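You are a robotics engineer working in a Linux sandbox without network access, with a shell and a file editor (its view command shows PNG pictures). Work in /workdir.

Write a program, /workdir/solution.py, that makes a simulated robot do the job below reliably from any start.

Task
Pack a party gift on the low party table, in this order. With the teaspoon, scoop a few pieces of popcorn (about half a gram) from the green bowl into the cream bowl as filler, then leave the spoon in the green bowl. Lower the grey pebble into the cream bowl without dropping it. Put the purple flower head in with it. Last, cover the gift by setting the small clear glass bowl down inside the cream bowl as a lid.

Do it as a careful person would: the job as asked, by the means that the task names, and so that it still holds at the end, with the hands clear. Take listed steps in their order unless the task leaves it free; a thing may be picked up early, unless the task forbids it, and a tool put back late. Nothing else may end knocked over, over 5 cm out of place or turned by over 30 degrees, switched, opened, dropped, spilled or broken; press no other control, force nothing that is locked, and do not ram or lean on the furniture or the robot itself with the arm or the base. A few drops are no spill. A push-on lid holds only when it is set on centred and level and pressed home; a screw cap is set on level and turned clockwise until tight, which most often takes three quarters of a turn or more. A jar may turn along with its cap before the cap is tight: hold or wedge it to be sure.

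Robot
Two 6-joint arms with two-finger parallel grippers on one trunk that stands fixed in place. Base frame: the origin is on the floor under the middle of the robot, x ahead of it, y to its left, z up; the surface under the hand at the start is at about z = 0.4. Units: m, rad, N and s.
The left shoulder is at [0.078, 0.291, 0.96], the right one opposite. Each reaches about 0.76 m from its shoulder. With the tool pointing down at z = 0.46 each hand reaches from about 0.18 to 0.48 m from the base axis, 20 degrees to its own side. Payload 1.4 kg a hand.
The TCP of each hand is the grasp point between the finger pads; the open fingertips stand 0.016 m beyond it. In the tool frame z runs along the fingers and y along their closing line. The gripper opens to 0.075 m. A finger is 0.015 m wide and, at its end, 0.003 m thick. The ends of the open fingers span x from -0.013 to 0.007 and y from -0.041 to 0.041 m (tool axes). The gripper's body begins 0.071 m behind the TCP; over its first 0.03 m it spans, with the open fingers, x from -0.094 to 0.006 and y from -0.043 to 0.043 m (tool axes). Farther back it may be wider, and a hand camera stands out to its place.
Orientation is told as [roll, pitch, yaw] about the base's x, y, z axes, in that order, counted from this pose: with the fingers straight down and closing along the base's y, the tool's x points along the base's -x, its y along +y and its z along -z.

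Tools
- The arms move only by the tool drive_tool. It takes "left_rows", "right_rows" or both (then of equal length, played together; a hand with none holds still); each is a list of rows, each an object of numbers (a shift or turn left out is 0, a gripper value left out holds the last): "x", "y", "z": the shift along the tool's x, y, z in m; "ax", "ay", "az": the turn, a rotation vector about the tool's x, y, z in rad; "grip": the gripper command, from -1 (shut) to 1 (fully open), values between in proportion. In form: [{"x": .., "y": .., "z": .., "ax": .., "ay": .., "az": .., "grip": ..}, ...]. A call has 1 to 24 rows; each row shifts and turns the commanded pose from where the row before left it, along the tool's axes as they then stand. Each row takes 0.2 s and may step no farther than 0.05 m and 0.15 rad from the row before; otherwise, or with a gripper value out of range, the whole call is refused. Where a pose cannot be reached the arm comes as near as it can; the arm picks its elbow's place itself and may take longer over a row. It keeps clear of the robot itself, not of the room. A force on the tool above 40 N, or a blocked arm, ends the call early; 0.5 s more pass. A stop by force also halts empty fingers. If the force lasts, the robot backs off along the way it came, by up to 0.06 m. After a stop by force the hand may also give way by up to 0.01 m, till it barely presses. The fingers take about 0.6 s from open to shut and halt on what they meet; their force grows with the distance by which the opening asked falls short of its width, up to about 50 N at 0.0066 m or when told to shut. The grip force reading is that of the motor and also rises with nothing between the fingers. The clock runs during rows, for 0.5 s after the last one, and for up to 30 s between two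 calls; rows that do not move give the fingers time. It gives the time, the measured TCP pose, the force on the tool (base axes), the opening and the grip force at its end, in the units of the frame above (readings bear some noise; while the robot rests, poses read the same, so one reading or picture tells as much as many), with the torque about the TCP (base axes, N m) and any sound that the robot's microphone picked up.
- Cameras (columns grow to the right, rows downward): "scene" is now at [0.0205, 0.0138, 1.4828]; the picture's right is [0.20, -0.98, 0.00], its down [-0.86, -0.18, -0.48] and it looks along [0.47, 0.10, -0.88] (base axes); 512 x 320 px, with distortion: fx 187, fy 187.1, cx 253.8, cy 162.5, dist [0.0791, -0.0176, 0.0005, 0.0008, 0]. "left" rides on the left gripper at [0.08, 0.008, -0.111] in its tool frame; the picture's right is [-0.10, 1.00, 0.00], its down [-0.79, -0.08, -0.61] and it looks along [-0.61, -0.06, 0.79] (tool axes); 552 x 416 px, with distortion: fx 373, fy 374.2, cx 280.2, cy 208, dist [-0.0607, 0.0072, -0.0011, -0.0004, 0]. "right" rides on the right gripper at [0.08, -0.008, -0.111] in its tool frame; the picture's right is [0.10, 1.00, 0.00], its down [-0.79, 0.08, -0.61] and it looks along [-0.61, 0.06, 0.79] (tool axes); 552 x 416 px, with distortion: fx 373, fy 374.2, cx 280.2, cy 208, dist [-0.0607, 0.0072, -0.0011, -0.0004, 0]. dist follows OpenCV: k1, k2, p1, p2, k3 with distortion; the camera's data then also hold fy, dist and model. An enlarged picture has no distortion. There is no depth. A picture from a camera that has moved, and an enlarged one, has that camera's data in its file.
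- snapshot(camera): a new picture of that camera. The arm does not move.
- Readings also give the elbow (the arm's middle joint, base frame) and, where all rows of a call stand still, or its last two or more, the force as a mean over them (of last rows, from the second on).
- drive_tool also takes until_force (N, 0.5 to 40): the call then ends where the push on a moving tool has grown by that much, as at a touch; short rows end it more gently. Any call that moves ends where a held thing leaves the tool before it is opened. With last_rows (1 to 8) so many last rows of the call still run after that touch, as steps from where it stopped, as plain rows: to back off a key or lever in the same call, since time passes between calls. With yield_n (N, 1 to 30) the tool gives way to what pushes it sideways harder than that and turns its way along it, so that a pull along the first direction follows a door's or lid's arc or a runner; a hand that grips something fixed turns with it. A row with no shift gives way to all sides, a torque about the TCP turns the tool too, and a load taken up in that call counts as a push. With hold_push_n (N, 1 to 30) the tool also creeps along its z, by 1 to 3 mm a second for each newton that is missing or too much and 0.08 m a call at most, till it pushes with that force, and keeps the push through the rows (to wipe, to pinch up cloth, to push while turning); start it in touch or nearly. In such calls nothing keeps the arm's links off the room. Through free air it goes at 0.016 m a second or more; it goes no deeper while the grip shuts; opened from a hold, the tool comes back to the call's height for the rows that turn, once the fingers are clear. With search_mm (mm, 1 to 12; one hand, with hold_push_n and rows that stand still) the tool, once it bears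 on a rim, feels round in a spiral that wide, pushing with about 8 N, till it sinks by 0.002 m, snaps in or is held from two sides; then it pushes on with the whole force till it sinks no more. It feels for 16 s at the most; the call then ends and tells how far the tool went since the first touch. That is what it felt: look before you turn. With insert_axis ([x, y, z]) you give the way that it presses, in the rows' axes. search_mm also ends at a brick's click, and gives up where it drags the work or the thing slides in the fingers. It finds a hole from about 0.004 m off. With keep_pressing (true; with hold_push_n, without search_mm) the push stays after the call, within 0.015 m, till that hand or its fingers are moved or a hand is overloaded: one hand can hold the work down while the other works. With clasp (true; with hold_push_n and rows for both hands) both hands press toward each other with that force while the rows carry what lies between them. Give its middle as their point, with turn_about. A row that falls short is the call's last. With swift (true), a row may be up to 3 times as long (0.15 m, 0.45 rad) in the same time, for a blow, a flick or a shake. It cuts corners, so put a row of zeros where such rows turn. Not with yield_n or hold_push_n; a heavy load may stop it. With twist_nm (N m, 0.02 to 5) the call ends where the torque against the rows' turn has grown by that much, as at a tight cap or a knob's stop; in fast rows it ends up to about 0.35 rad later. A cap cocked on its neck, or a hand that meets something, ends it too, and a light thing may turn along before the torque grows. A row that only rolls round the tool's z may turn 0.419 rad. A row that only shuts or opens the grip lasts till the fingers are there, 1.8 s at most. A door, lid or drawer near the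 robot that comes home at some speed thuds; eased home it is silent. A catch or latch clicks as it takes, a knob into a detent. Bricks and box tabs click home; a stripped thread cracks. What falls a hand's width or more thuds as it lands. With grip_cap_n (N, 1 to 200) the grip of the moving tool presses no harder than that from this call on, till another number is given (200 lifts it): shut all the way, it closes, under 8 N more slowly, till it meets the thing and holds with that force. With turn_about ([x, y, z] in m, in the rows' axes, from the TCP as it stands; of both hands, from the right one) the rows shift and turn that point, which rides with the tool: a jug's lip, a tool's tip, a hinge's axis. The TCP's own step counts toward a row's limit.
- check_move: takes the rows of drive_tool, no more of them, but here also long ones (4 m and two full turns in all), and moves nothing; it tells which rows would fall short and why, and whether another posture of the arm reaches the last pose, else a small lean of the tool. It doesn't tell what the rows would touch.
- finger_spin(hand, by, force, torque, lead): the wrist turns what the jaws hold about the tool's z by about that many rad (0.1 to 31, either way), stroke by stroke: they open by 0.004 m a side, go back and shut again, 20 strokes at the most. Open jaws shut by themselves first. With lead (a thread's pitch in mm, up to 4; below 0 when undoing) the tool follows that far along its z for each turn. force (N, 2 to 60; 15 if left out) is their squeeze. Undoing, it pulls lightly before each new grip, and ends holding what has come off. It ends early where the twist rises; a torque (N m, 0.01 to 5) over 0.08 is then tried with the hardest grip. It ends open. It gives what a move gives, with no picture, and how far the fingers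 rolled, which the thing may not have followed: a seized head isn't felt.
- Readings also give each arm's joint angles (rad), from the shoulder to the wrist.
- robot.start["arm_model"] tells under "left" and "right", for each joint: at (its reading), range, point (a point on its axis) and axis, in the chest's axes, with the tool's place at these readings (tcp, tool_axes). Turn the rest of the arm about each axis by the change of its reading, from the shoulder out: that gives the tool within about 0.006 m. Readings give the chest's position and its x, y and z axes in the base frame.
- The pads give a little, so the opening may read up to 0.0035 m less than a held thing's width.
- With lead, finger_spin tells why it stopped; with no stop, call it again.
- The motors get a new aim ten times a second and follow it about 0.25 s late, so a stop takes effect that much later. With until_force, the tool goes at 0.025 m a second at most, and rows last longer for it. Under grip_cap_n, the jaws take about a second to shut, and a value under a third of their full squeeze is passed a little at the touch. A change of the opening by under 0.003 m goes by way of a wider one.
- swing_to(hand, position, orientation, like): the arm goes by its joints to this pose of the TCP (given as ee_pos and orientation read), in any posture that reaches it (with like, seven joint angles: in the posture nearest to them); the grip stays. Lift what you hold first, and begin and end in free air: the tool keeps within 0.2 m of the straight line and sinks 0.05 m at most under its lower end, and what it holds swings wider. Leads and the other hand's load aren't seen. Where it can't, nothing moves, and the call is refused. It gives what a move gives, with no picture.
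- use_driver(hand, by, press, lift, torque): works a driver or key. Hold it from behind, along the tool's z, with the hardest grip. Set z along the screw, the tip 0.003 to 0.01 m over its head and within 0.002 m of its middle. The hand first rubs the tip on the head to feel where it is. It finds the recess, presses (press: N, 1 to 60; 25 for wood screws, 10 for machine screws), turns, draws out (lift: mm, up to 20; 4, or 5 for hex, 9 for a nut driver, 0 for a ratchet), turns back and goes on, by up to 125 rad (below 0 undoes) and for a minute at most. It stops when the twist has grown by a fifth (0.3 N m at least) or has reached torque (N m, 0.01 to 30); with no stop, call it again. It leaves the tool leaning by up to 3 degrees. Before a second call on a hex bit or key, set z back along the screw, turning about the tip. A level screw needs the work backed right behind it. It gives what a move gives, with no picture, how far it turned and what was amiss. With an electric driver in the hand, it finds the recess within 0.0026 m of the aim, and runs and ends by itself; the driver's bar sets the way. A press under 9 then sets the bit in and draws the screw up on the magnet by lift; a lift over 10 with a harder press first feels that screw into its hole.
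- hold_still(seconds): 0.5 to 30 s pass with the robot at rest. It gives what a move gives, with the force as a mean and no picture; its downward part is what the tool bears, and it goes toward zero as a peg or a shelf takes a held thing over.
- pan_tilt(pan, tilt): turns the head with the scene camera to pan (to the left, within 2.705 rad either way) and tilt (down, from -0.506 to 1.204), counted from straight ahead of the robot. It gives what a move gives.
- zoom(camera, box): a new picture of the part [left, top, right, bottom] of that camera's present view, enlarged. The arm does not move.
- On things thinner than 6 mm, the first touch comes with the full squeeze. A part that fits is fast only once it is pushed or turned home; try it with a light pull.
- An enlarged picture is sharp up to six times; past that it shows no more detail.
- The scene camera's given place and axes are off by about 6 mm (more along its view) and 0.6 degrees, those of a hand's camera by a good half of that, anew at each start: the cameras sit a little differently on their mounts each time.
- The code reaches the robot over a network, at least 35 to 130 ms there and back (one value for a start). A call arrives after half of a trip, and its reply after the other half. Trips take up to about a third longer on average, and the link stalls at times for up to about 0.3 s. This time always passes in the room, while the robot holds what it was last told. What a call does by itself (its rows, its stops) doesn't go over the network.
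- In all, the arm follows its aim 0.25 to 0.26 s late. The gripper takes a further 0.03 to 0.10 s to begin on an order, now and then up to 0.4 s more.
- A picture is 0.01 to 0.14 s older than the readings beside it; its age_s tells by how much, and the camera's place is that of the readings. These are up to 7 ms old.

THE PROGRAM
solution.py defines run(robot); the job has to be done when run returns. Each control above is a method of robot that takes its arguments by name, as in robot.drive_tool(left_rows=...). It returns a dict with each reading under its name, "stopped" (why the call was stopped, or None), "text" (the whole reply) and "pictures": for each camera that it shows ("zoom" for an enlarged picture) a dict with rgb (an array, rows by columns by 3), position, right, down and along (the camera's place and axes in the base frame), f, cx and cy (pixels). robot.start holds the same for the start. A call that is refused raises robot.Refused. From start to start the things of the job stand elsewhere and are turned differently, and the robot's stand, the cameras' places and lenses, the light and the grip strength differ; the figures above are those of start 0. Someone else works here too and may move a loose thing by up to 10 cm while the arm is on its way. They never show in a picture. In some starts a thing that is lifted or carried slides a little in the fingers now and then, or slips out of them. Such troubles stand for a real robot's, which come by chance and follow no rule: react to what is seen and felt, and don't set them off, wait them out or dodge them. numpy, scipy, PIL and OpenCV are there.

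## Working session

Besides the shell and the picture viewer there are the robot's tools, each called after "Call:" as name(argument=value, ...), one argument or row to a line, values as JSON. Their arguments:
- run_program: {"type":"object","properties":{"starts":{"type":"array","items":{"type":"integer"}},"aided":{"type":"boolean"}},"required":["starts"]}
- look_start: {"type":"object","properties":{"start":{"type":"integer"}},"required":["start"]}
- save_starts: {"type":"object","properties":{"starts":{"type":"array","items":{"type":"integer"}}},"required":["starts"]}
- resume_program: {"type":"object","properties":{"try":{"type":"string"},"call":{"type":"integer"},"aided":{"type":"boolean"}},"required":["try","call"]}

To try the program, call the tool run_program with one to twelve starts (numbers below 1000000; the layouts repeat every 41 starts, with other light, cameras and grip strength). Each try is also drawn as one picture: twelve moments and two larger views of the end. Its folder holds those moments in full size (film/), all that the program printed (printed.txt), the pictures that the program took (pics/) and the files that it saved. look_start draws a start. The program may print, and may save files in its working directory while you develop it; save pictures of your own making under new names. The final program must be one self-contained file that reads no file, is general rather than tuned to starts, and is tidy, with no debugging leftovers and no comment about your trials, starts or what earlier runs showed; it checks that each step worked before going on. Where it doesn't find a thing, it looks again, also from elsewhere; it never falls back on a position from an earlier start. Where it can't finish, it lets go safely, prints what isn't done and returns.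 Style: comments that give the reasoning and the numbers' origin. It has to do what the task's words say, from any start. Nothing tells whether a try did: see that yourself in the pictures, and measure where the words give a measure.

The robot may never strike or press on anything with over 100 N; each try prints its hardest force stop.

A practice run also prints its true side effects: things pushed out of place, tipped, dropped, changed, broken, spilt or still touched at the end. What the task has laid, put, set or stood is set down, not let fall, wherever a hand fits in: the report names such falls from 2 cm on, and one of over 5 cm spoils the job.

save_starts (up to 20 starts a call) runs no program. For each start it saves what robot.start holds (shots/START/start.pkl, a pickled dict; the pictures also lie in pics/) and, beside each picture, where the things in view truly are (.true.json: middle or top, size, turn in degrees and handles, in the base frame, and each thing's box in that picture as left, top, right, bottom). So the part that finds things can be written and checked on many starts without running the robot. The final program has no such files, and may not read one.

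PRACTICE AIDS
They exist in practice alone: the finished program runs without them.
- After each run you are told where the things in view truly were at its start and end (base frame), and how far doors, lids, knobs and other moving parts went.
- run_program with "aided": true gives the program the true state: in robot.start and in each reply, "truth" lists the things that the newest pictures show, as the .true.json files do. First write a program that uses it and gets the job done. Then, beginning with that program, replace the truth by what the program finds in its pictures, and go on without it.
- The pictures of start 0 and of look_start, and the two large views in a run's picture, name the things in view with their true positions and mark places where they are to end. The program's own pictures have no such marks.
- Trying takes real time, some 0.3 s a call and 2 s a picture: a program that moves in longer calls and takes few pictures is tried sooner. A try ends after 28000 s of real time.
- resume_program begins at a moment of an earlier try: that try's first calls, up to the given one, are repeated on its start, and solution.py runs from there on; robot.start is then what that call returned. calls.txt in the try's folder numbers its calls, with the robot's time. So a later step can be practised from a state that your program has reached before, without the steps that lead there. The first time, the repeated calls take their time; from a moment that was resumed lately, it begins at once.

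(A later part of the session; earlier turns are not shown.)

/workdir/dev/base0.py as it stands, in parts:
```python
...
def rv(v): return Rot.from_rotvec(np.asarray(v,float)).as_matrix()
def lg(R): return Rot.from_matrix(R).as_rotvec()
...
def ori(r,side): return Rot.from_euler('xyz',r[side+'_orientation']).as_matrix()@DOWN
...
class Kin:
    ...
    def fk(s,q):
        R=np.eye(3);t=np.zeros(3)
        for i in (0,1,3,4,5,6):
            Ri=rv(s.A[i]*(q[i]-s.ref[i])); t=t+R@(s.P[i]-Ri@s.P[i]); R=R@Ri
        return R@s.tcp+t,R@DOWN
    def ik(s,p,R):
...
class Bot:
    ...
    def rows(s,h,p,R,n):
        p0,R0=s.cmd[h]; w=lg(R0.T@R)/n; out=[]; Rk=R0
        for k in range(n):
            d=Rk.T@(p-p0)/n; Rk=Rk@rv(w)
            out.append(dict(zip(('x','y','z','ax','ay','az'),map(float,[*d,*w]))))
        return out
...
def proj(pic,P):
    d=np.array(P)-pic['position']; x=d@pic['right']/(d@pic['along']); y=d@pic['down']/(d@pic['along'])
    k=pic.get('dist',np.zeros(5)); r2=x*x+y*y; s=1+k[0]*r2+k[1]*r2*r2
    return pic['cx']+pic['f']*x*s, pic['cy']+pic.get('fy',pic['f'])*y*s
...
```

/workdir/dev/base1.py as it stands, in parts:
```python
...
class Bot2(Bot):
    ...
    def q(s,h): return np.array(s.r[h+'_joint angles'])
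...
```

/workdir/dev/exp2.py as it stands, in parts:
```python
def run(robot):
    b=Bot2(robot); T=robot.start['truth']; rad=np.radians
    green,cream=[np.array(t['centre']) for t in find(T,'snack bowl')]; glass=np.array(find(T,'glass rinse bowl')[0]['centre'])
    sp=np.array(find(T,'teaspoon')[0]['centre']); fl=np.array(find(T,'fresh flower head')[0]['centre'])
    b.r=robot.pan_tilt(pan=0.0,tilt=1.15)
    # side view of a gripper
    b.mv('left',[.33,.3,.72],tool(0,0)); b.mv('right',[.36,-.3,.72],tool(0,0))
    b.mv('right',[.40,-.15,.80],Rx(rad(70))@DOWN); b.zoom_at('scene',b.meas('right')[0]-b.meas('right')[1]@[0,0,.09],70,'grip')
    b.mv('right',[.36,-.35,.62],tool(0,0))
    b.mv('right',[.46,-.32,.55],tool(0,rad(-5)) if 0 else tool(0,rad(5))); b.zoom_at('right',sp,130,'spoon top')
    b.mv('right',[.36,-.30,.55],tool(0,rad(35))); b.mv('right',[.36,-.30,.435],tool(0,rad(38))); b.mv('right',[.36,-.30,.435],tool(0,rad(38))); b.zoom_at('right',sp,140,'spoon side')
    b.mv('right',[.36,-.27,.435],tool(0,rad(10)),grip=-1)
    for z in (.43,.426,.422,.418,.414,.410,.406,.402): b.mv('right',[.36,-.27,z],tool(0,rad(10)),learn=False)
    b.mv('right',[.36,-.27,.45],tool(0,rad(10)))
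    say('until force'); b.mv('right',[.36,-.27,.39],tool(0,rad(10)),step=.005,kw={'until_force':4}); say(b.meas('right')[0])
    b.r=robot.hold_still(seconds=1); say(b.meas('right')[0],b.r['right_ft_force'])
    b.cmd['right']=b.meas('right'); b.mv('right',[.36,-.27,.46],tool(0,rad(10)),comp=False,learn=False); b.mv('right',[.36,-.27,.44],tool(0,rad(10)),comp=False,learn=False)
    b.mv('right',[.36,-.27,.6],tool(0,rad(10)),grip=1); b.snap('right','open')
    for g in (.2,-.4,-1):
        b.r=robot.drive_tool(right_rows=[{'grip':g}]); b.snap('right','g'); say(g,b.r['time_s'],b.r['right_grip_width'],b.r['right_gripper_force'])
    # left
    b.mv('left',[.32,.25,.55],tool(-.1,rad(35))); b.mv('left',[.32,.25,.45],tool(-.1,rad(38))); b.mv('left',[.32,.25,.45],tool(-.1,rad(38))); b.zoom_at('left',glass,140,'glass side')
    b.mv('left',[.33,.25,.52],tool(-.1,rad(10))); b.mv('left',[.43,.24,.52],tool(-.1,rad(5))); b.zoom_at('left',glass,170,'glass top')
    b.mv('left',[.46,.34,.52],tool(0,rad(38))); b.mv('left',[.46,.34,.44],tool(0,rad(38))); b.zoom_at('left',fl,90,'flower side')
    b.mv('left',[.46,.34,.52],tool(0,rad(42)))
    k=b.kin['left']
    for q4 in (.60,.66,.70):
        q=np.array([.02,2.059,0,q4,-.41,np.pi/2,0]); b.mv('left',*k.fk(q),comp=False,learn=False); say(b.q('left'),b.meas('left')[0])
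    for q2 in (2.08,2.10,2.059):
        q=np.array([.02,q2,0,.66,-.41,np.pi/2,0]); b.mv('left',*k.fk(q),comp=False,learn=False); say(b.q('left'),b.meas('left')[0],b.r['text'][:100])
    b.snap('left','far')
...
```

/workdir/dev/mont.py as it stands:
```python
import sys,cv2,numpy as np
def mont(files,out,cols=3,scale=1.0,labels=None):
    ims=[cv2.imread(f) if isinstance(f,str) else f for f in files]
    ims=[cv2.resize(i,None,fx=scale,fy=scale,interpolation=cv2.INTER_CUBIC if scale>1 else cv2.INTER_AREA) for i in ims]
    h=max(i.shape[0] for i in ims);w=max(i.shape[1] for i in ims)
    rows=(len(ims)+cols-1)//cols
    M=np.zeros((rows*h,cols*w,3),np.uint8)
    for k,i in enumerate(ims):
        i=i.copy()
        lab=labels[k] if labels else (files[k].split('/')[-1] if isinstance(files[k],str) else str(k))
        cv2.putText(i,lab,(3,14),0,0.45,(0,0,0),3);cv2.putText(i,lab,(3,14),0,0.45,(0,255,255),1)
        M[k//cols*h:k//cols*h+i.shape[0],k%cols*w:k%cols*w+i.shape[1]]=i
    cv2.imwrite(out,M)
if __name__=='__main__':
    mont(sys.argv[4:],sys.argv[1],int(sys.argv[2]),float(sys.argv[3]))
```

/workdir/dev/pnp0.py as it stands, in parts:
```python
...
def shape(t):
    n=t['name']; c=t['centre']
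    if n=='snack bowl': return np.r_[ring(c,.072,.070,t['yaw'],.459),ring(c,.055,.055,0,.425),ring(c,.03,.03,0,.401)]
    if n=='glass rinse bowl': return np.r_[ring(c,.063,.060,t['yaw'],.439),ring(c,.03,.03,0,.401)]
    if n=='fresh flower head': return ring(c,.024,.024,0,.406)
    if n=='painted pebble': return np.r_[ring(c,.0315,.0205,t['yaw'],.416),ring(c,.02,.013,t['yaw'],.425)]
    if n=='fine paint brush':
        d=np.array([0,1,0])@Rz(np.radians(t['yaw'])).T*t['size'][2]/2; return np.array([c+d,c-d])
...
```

```bash
cd /workdir; d=$(ls -d runs/* | tail -1); cat $d/log.txt; python3 dev/mont.py /tmp/m.png 3 1 $d/pics/*zoom.png
```

```text
l t 2.6 n 4 to [0.33 0.3  0.72] err [ 0.   1.  -1.5] deg [-0.1 -0.2  0.1] F [4.1, -0.2, -2.6] obs [ -2 -16   0   1   4  -4  -4]
r t 4.5 n 6 to [ 0.36 -0.3   0.72] err [-0.6 -2.8  2. ] deg [-0.2 -0.2 -0.2] F [3.1, 0.1, -2.9] obs [ 2 -3  0 -1  4  3 -3]
r t 7.3 n 11 to [ 0.4  -0.15  0.8 ] err [ 1.2 -1.3 -1.5] deg [-0.2  0.2 -0.1] F [-3.5, 1.9, 3.1] obs [  8   5   0   5  -8 -10   6]
r t 10.3 n 11 to [ 0.36 -0.35  0.62] err [2.7 3.  0.1] deg [-0.1 -0.2  0.1] F [0.3, 0.2, 2.4] obs [-11   7   0   7 -10   4  -3]
r t 11.9 n 5 to [ 0.46 -0.32  0.55] err [-3.4  4.4  2.6] deg [0.3 0.3 0. ] F [-2.2, -0.3, 3.3] obs [ -2  20   0 -18   5  -3  -2]
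r t 13.7 n 5 to [ 0.36 -0.3   0.55] err [-4.8  0.  -2.2] deg [-0.1  0.8 -0.2] F [1.9, -1.0, 3.9] obs [  0   9   0   2 -13   0  -2]
r t 15.2 n 4 to [ 0.36  -0.3    0.435] err [ 3.7 -1.  -0.8] deg [-0.1 -0.8  0. ] F [0.3, 1.4, 2.6] obs [ 3  4  0  2 -3 -1  1]
r t 16.0 n 1 to [ 0.36  -0.3    0.435] err [-1.8  0.1 -2.2] deg [-0.1  0.3  0. ] F [-1.2, -0.6, -4.6] obs [ -1 -12   0   8  -2  -3   1]
r t 17.8 n 5 to [ 0.36  -0.27   0.435] err [-5.  -0.9 -2.2] deg [0.2 0.5 0.2] F [-1.2, -0.9, -3.0] obs [  2 -14   0  -6   4  -2   6]
r t 18.6 n 1 to [ 0.36 -0.27  0.43] err [4.5 0.5 2.4] deg [ 0.1 -0.6 -0.1] F [-2.0, -2.4, 5.9] obs [ 2 15  0 -7  6  2  3]
r t 19.4 n 1 to [ 0.36  -0.27   0.426] err [2.5 0.7 0.8] deg [ 0.  -0.3  0. ] F [-1.4, -0.2, 3.2] obs [ 0 10  0 -2  1  1  3]
r t 20.3 n 1 to [ 0.36  -0.27   0.422] err [4.2 1.7 2.1] deg [ 0.1 -0.3  0. ] F [-0.3, -0.9, 3.2] obs [-3 13  0  1 -6  1 -1]
r t 21.1 n 1 to [ 0.36  -0.27   0.418] err [4.4 1.6 2.4] deg [ 0.1 -0.7 -0.1] F [-1.1, 0.3, 1.7] obs [-4 17  0 -9 -5  2 -8]
r t 21.9 n 1 to [ 0.36  -0.27   0.414] err [1.4 0.7 2.2] deg [ 0.1 -0.1 -0.1] F [-2.0, 0.2, 3.8] obs [-2 15  0 -8  1  2 -8]
r t 22.7 n 1 to [ 0.36 -0.27  0.41] err [2.  1.  2.2] deg [ 0.1 -0.2 -0.1] F [-1.3, 0.2, 3.5] obs [ -4  15   0 -10   2   2  -8]
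r t 23.5 n 1 to [ 0.36  -0.27   0.406] err [2.8 0.8 6.1] deg [ 0.1  0.3 -0.1] F [-2.7, 0.0, 11.2] obs [ -2  29   0 -14 -15   2  -8]
r t 24.3 n 1 to [ 0.36  -0.27   0.402] err [ 3.1  0.4 10.2] deg [ 0.   0.9 -0.2] F [-5.7, -0.2, 20.5] obs [  0  43   0 -22 -48   2  -6]
r t 25.3 n 2 to [ 0.36 -0.27  0.45] err [-0.5  1.4  0. ] deg [-0.   0.1  0.1] F [2.1, -0.8, -5.2] obs [ -3 -11   0   8 -15   2  -9]
until force
STOP stopped in row 2 (right hand): the force on the tool changed by as much as was asked; the commanded pose now lies on the row's line, as far along as the tool got time_s: 26.5
left_ee_pos: [0.329, 0.3013, 0.7188]
left_orientation: [-0.002, -0.002, 0.002]
left_ft_force: [-0.7, 0.7, 0.3]
left_torque: [0.0, -0.02, -0.01]
left_grip_width: 0.075
left_gripper_force: 0.1
left_joint angles: [-0.005, 0.639, 0.0, 2.176, 0.325, 1.569, -0.002]
left_elbow: [0.2371, 0.301,
r t 26.5 n 13 to [ 0.36 -0.27  0.39] err [ 2.   0.6 59.4] deg [ 0.1 -0.3 -0.1] F [0.9, 0.1, -1.0] obs [  -4  240    0 -278   47    3  -11]
[ 0.362  -0.2694  0.4494]
[ 0.3602 -0.2693  0.4494] [0.8, 0.3, -1.3]
r t 28.9 n 1 to [ 0.36 -0.27  0.46] err [-8.7 -1.  -4. ] deg [-0.1  0.8 -0. ] F [-0.2, -0.3, -4.2] obs [  1 -12   0  -8   7   0   1]
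r t 29.7 n 1 to [ 0.36 -0.27  0.44] err [7.  1.  5.5] deg [ 0.1 -0.9  0.1] F [-0.2, 0.0, 3.4] obs [ -1  21   0 -10   6   0   1]
r t 31.5 n 6 to [ 0.36 -0.27  0.6 ] err [ 0.7 -0.4  0. ] deg [ 0.  -0.5  0. ] F [1.5, 0.3, -5.3] obs [  0 -10   0   1  18   0   2]
0.2 32.6 0.045 0.1
-0.4 33.9 0.023 0.0
-1 35.5 0.0 40.9
l t 37.4 n 6 to [0.32 0.25 0.55] err [-10.3   2.4  -5.8] deg [0.3 0.9 0.4] F [1.9, 0.8, 2.9] obs [  3 -18   0  -7  13  -1   0]
l t 38.8 n 4 to [0.32 0.25 0.45] err [ 0.  -0.4 -0.2] deg [0.  0.  0.1] F [0.6, 0.8, 2.7] obs [-1 -7  0 -3  7 -6 -5]
l t 39.6 n 1 to [0.32 0.25 0.45] err [-3.   0.6 -1.9] deg [-0.   0.3 -0.1] F [-0.6, -1.2, -0.5] obs [ -2 -14   0   4   7  -2  -3]
l t 41.4 n 5 to [0.33 0.25 0.52] err [-3.8  3.2 -2.9] deg [0.1 0.2 0.2] F [-0.6, -1.0, -3.1] obs [  6 -26   0  -7  15  -5  -1]
l t 42.9 n 4 to [0.43 0.24 0.52] err [-1.  -1.9  0.8] deg [ 0.1 -0.1  0.1] F [-3.4, -0.2, 4.1] obs [ -3  -2   0 -11  16  -7  -9]
l t 44.7 n 5 to [0.46 0.34 0.52] err [ 0.2  2.4 -0.4] deg [ 0.4  0.6 -0.1] F [0.8, -0.1, 2.3] obs [  3  -1   0  11 -13  -8   4]
l t 45.9 n 3 to [0.46 0.34 0.44] err [5.8 2.  3.3] deg [-0.  -0.3 -0.4] F [-1.2, 0.0, 5.0] obs [ 9  5  0  1 -1  0 13]
l t 47.3 n 3 to [0.46 0.34 0.52] err [-3.4  0.4 -2.7] deg [ 0.3  0.1 -0.3] F [2.3, 0.4, -3.8] obs [ 11 -31   0   5   3   1  11]
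l t 49.3 n 7 to [0.6396 0.2884 0.462 ] err [-1.9  3.9  0.4] deg [-0.  -0.1  0.1] F [-5.9, 1.4, 6.0] obs [  8  15   0 -37  23   5   5]
[ 0.012  2.044  0.     0.637 -0.433  1.566 -0.005] [0.6377 0.2923 0.4624]
l t 50.1 n 1 to [0.6166 0.2889 0.4431] err [2.7 4.  4.5] deg [ 0.1 -0.8  0. ] F [-0.2, 0.0, 2.5] obs [  8  15   0 -24  23   4   5]
[ 0.012  2.044  0.     0.684 -0.433  1.567 -0.005] [0.6193 0.2929 0.4476]
l t 51.0 n 1 to [0.6007 0.2892 0.4313] err [1.6 3.8 3.1] deg [ 0.1 -0.4  0. ] F [1.8, 1.1, 0.1] obs [  8  13   0 -21  14   4   5]
[ 0.012  2.046  0.     0.721 -0.424  1.567 -0.005] [0.6023 0.293  0.4344]
l t 51.8 n 1 to [0.6056 0.2891 0.432 ] err [-4.9  4.2  1.5] deg [0.1 0.7 0. ] F [1.2, 1.1, -0.3] obs [  8  34   0 -68  21   4   5]
[ 0.012  2.046  0.     0.728 -0.431  1.567 -0.005] [0.6007 0.2933 0.4335] time_s: 51.8
left_ee_pos: [0.6007, 0.2933, 0.4335]
left_orientation: [0.002, -0.799, -0.021]
left_ft
l t 52.6 n 1 to [0.595  0.2893 0.4216] err [-4.6  3.3  5.3] deg [0.1 0.4 0. ] F [1.7, 1.0, -0.1] obs [   6   58    0 -106   40    4    5]
[ 0.014  2.042  0.     0.766 -0.45   1.567 -0.005] [0.5904 0.2926 0.4269] time_s: 52.6
left_ee_pos: [0.5904, 0.2926, 0.4269]
left_orientation: [0.002, -0.784, -0.021]
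left_ft
l t 53.6 n 2 to [0.6166 0.2889 0.4431] err [-18.4   3.3 -10.8] deg [ 0.2  2.1 -0. ] F [-0.6, 1.2, -3.7] obs [  6  19   0 -82  26   2   5]
[ 0.014  2.04   0.     0.742 -0.436  1.569 -0.005] [0.5982 0.2922 0.4323] time_s: 53.6
left_ee_pos: [0.5982, 0.2922, 0.4323]
left_orientation: [0.003, -0.796, -0.023]
left_ft
l t 55.7 n 7 to [0.46 0.34 0.55] err [-11.4   0.2  -4.5] deg [0.2 1.9 0.4] F [-0.2, -0.3, -3.9] obs [  0  -5   0 -11 -16 -10  -3]
l t 56.5 n 1 to [0.46 0.34 0.53] err [-4.6  2.5  3.4] deg [0.2 1.  0.4] F [-2.0, -1.4, 4.8] obs [  5  19   0 -16 -20  -7   1]
```

View /tmp/m.png

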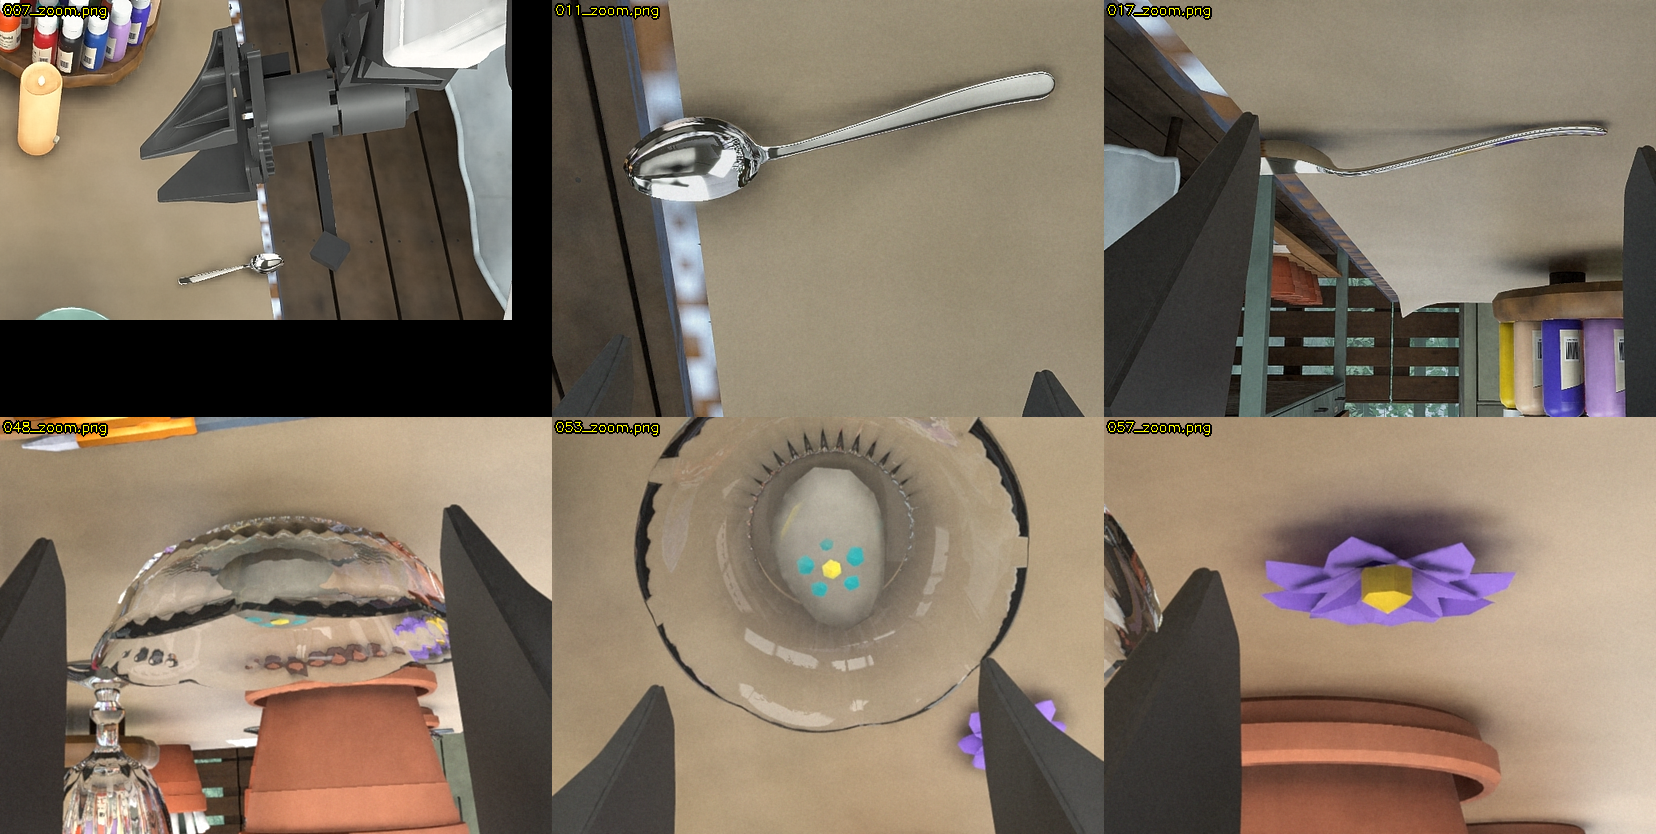

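```bash
cd /workdir; cat > /tmp/a.py <<'E'
import sys; sys.path.insert(0,'dev')
from base0 import *
np.set_printoptions(precision=1,suppress=True,linewidth=170)
J=[0,1,3,4,5,6]
def jac(k,q):
    p,R=k.fk(q); out=[]
    for i in J:
        q2=q.copy(); q2[i]+=1e-5; p2,R2=k.fk(q2); out.append(np.r_[lg(R2@R.T),p2-p]/1e-5)
    return np.array(out).T
for run in('005_start0','005_start2','005_start5'):
  st,log=pickle.load(open(f'runs/{run}/log.pkl','rb'))
  for h in('right','left'):
    k=Kin(st,h); prev=(np.array(st[h+'_ee_pos']),ori(st,h)); qm0=np.array(st[h+'_joint angles']); rows=[]
    for l in log:
        if l[0]!='go' or np.allclose(l[2][h][0],prev[0]): continue
        p,R=l[2][h]; qc=k.ik(p,R); qb=k.ik(p+(prev[0]-p)*.15,R@rv(.15*lg(R.T@prev[1]))); qm=np.array(l[1][h+'_joint angles'])
        rows.append(((qc-qm)[J],(qc-qb)[J],(qm-qm0)[J],np.linalg.inv(jac(k,qc)),qc)); prev=(p,R); qm0=qm
    for use in(0,1):
        A=[];y=[];idx=[]
        for e,d,dm,Ji,qc in rows:
            for j in range(6):
                if abs(dm[j])>.004 and np.sign(dm[j])==np.sign(d[j]) and qc[3]>.5:
                    a=np.zeros(18); a[j]=np.sign(d[j]); a[6+j]=1
                    if use: a[12:]=Ji[j]
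                    A.append(a);y.append(e[j]);idx.append(j)
        A=np.array(A);y=np.array(y);idx=np.array(idx); z=np.linalg.solve(A.T@A+np.diag([1e-3]*6+[.3]*6+[.3]*3+[.1]*3),A.T@y); r=y-A@z
        print(run[-1],h[0],'lag',z[:6]*1e3,'bias',z[6:12]*1e3,'cart',z[12:]*1e3,'res',np.array([r[idx==j].std() for j in range(6)])*1e3)
E
python3 /tmp/a.py
```

```text
0 r lag [  7.9  33.6 -41.8  -5.6   2.2  -2.6] bias [  8.5 -50.6  88.4 -82.1  19.4 126.6] cart [0. 0. 0. 0. 0. 0.] res [ 34.9  78.7 115.4  85.8  38.5  90.6]
0 r lag [  9.3  22.  -42.5   4.5   9.1  -3.7] bias [ -15.1 -117.2  148.1  -37.2  -76.9   90.5] cart [-80.5 -69.  -24.3  11.6  -3.9 -21.4] res [31.5 71.1 96.4 74.  39.  85.5]
0 l lag [ 4.1 13.3  3.8  4.3  5.3  5. ] bias [ 0.7 -3.6  0.3 -1.5 -0.2 -0.1] cart [0. 0. 0. 0. 0. 0.] res [1.6 3.4 2.5 4.1 2.8 2.1]
0 l lag [ 4.1 13.1  3.9  4.5  5.   5. ] bias [ 0.2  0.3 -2.  -2.  -2.9  0. ] cart [ 1.9 -2.4 -0.1  0.4  0.1  1.1] res [1.7 3.4 2.3 3.9 2.9 2.1]
2 r lag [ 2.3 12.6  1.6  3.4  5.5  5.4] bias [ 1.5 -0.9 -3.9  2.5  0.8  1.6] cart [0. 0. 0. 0. 0. 0.] res [2.3 5.4 6.2 6.3 1.8 2.8]
2 r lag [ 2.6 12.3  1.3  3.7  5.6  5.4] bias [-3.4  7.3 -5.  -0.7  1.4  0.6] cart [ 2.2 -2.7  4.1  0.6  2.6  2.6] res [2.3 5.1 5.7 5.9 1.8 2.6]
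2 l lag [ 2.2 15.6  4.5  1.7  5.3  4.2] bias [-0.5  0.1 -6.3  4.9 -0.8 -1.8] cart [0. 0. 0. 0. 0. 0.] res [3.5 5.2 7.5 7.1 3.3 3.7]
2 l lag [ 2.7 15.1  3.7  2.8  4.7  4.2] bias [ 2.8 -5.5  5.7 -5.3 -0.4  5.5] cart [ 2.3  3.7 -4.1  1.5  0.9 -0.6] res [2.8 4.7 6.8 5.7 2.3 2.9]
5 r lag [  25.7  -19.  -118.1  -10.9   -1.6  -13. ] bias [  18.7 -164.2  242.7 -214.1   46.3  305.7] cart [0. 0. 0. 0. 0. 0.] res [ 76.6 239.8 333.7 232.1  85.9 226.9]
5 r lag [ 26.7  -7.2 -74.   26.4  24.1 -18.2] bias [-154.9 -378.4  463.2 -119.5 -187.3  305.7] cart [-195.4 -214.1  147.4   12.5   27.   -64. ] res [ 61.6 208.1 208.4 197.5 120.2 207.2]
5 l lag [ 4.2 11.4  3.7  4.6  6.   5.7] bias [ 1.5 -1.5 -3.3  3.   0.8  0. ] cart [0. 0. 0. 0. 0. 0.] res [1.8 2.7 4.4 3.9 1.7 2.4]
5 l lag [ 4.1 11.8  3.   4.5  6.4  5.6] bias [ 5.6  2.4 -5.5 -3.2  2.2 -3.3] cart [ 0.4  4.9  7.2 -0.5  1.5  0.9] res [1.7 2.2 3.4 3.4 1.8 2.5]
```

```bash
cd /workdir; grep -n -B3 -A3 -E "STOP|err mm \[ *-?[0-9]{2,}" runs/005_start5/printed.txt | cut -c1-200 | head -24; python3 - <<'E'
import pickle
for run in ('005_start0','005_start5','006_start13'):
    st,log=pickle.load(open(f'/workdir/runs/{run}/log.pkl','rb'))
    seen=set(st)
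    for l in log:
        if l[0]=='go':
            for k,v in l[1].items():
                if k not in seen and 'allow' not in k: print(run,l[1]['time_s'],k,':',str(v)[:300])
E
```

```text
2-r t 3.2 cmd [ 0.33 -0.5   0.72] err mm [ 0.5 -1.   2.1] deg [-0.5 -0.4 -0.3] F [-4.6, 4.0, 2.5] w 0.075
3-r t 8.9 cmd [ 0.3689 -0.0698  0.6346] err mm [2.5 0.2 3.2] deg [ 0.5 -0.6  0.1] F [-8.1, -6.4, 4.7] w 0.075
4-   q cmd [ 0.664  1.423  0.     0.991  0.985  1.599 -0.104] dq [-0.003 -0.018  0.     0.02  -0.015  0.    -0.004]
5:r t 11.5 cmd [ 0.2183 -0.1061  0.594 ] err mm [24.5  7.1  8.7] deg [-4.5  4.8  8.5] F [1.2, 1.2, 1.3] w 0.075
6-   q cmd [ 0.834  1.236  0.     2.605 -1.196  1.704  0.93 ] dq [-0.092 -0.164  0.    -0.123  0.386 -0.107 -0.216]
7:r t 13.7 cmd [ 0.2491 -0.1138  0.5533] err mm [21.2  7.3  6.6] deg [-4.2  4.8  7.7] F [-0.4, -1.5, 1.4] w 0.075
8-   q cmd [ 0.919  1.333  0.     2.379 -1.034  1.882  0.325] dq [-0.074 -0.092  0.    -0.087  0.243 -0.105 -0.191]
9:r t 14.6 cmd [ 0.2591 -0.1138  0.5533] err mm [21.4 10.9  5.9] deg [-4.3  4.3  8. ] F [0.0, -0.1, 1.6] w 0.075
10:r t 15.6 cmd [ 0.2391 -0.1138  0.5533] err mm [30.4  7.4  6.2] deg [-4.6  4.9  8.2] F [1.6, 0.4, 0.8] w 0.075
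11:r t 16.6 cmd [ 0.2491 -0.1038  0.5533] err mm [26.7  7.8  4.8] deg [-4.4  4.8  8.3] F [-1.1, -0.2, 3.2] w 0.075
12:r t 17.6 cmd [ 0.2491 -0.1238  0.5533] err mm [29.7  9.7  6.6] deg [-4.7  4.7  8. ] F [0.3, 1.5, 0.7] w 0.075
13:r t 20.5 cmd [ 0.3845 -0.1289  0.5977] err mm [33.  33.8 -3.2] deg [-4.4  4.4  8.2] F [-4.1, -2.1, 4.1] w 0.075
14-   q cmd [ 0.556  1.159  0.     1.749  0.2    1.49  -1.121] dq [ 0.043  0.173  0.    -0.43   0.371  0.025 -0.101]
15:r t 24.9 cmd [ 0.2936 -0.0493  0.5584] err mm [17.9 11.8 -6.8] deg [-4.8  5.4  8.5] F [2.4, 3.0, -2.7] w 0.075
16-   q cmd [ 0.817  1.22   0.     2.017 -0.328  1.801  1.147] dq [-0.023  0.059  0.    -0.239  0.27  -0.043 -0.168]
17:r t 30.1 cmd [ 0.4137 -0.1567  0.6482] err mm [ 32.8  37.9 -15.4] deg [-4.9  5.9  8. ] F [3.8, 3.4, -4.5] w 0.075
18-   q cmd [ 0.45   0.948  0.     1.952  0.149  1.461 -1.734] dq [ 0.054  0.206  0.    -0.437  0.371  0.026 -0.085]
19:r t 31.7 cmd [ 0.3398 -0.2096  0.6105] err mm [44.8 26.6  1. ] deg [-5.1  4.8  8.6] F [1.4, 0.6, -1.7] w 0.075
20-   q cmd [ 0.316  1.078  0.     2.51  -0.846  1.32  -1.511] dq [ 0.042 -0.059  0.    -0.283  0.481  0.017 -0.124]
21:r t 34.5 cmd [ 0.3607 -0.1735  0.5506] err mm [37.3 24.7  1.4] deg [-4.7  4.3  8.4] F [-3.7, 0.0, 3.7] w 0.075
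22-   q cmd [ 0.216  1.317  0.     1.785 -0.     1.041 -0.709] dq [ 0.077  0.118  0.    -0.418  0.431  0.064 -0.078]
23-r t 38.2 cmd [ 0.3933 -0.0143  0.5858] err mm [  8.2 -16.8 -22.5] deg [ 8.2 -1.1 35.5] F [1.2, -0.1, -1.7] w 0.075
24-   q cmd [0.576 1.615 0.    0.76  1.027 1.485 1.552] dq [-0.007  0.27   0.    -0.481  0.158  0.04  -0.636]
--
005_start0 10.4 right hand out of reach, approached as far as the arm can : row 10 (row 10: the arm would meet the robot's body; short by 0.01 m and 0.07 rad)
005_start0 13.9 right hand out of reach, approached as far as the arm can : row 1 (row 1: the arm would meet the robot's body; short by 0.004 m and 0.0 rad)
005_start0 35.8 right hand out of reach, approached as far as the arm can : row 17 (row 17: the arm can't take that pose from this posture; short by 0.006 m and 0.07 rad)
005_start0 36.6 right hand out of reach, approached as far as the arm can : row 1 (row 1: the arm can't take that pose from this posture; short by 0.01 m and 0.0 rad)
005_start5 11.5 right hand out of reach, approached as far as the arm can : row 9 (row 9: the arm would meet the robot's body; short by 0.009 m and 0.07 rad)
005_start5 11.5 the right forearm leant on something, up to 4 N : 
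005_start5 13.7 the right forearm leant on something, up to 4 N : 
005_start5 15.6 right hand out of reach, approached as far as the arm can : row 1 (row 1: the arm would meet the robot's body; short by 0.007 m and 0.0 rad)
005_start5 38.2 right hand out of reach, approached as far as the arm can : row 14 (row 14: the arm can't take that pose from this posture; short by 0.007 m and 0.087 rad)
005_start5 39.1 right hand out of reach, approached as far as the arm can : row 1 (row 1: the arm can't take that pose from this posture; short by 0.01 m and 0.0 rad)
005_start5 49.0 right hand out of reach, approached as far as the arm can : row 14 (row 14: joint 6 at its end (1 is at the shoulder); short by 0.004 m and 0.052 rad)
005_start5 57.1 right hand out of reach, approached as far as the arm can : row 10 (row 10: joint 6 at its end (1 is at the shoulder); short by 0.005 m and 0.035 rad)
005_start5 61.5 right hand out of reach, approached as far as the arm can : row 17 (row 17: the arm can't take that pose from this posture; short by 0.022 m and 0.122 rad)
006_start13 26.5 stopped in row 2 (right hand) : the force on the tool changed by as much as was asked; the commanded pose now lies on the row's line, as far along as the tool got
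006_start13 51.8 left hand out of reach, approached as far as the arm can : row 1 (row 1: joint 2 at its end (1 is at the shoulder); short by 0.004 m and 0.017 rad)
```

```bash
cd /workdir; cat > /tmp/a.py <<'E'
import sys; sys.path.insert(0,'dev')
from base0 import *; import cv2; from mont import mont
st,log=pickle.load(open('runs/006_start13/log.pkl','rb'))
Z={l[2]:l[3] for l in log if l[0]=='zoom'}
def ortho(pic,o,u,v,ur,vr,s=7):
    U,V=np.meshgrid(np.arange(ur[0],ur[1],1/s),np.arange(vr[1],vr[0],-1/s)); P=o+(U[...,None]*u+V[...,None]*v)/1e3
    x,y=proj(pic,P); im=cv2.remap(pic['rgb'][...,::-1].copy(),x.astype('f4'),y.astype('f4'),cv2.INTER_CUBIC)
    for a in range(-200,200,10):
        X=int((a-ur[0])*s);Y=int((vr[1]-a)*s)
        ov=im.copy(); cv2.line(ov,(X,0),(X,2000),(0,255,0),1); cv2.line(ov,(0,Y),(2000,Y),(0,255,0),1); im=cv2.addWeighted(im,.7,ov,.3,0)
        cv2.putText(im,str(a),(X,im.shape[0]-3),0,.35,(0,0,255)); cv2.putText(im,str(a),(0,Y),0,.35,(0,0,255))
    return im
a=np.radians(-79); u=np.array([np.cos(a),np.sin(a),0]); z=np.array([0,0,1.]); v=np.cross(z,u); o=np.array([.472,-.313,.4])
A=ortho(Z['spoon top'],o+[0,0,.006],u,v,(-100,100),(-30,30)); B=ortho(Z['spoon side'],o,u,z,(-100,100),(-15,30))
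C=ortho(Z['glass side'],np.array([.44,.24,.4]),np.array([0,1.,0]),z,(-75,75),(-15,60),5); D=ortho(Z['glass top'],np.array([.44,.24,.422]),np.array([1.,0,0]),np.array([0,1.,0]),(-65,65),(-37,38),5)
cv2.imwrite('/tmp/m.png',np.vstack([A,B,np.hstack([C,D])]))
E
python3 /tmp/a.py
```

```text
(no output)
```

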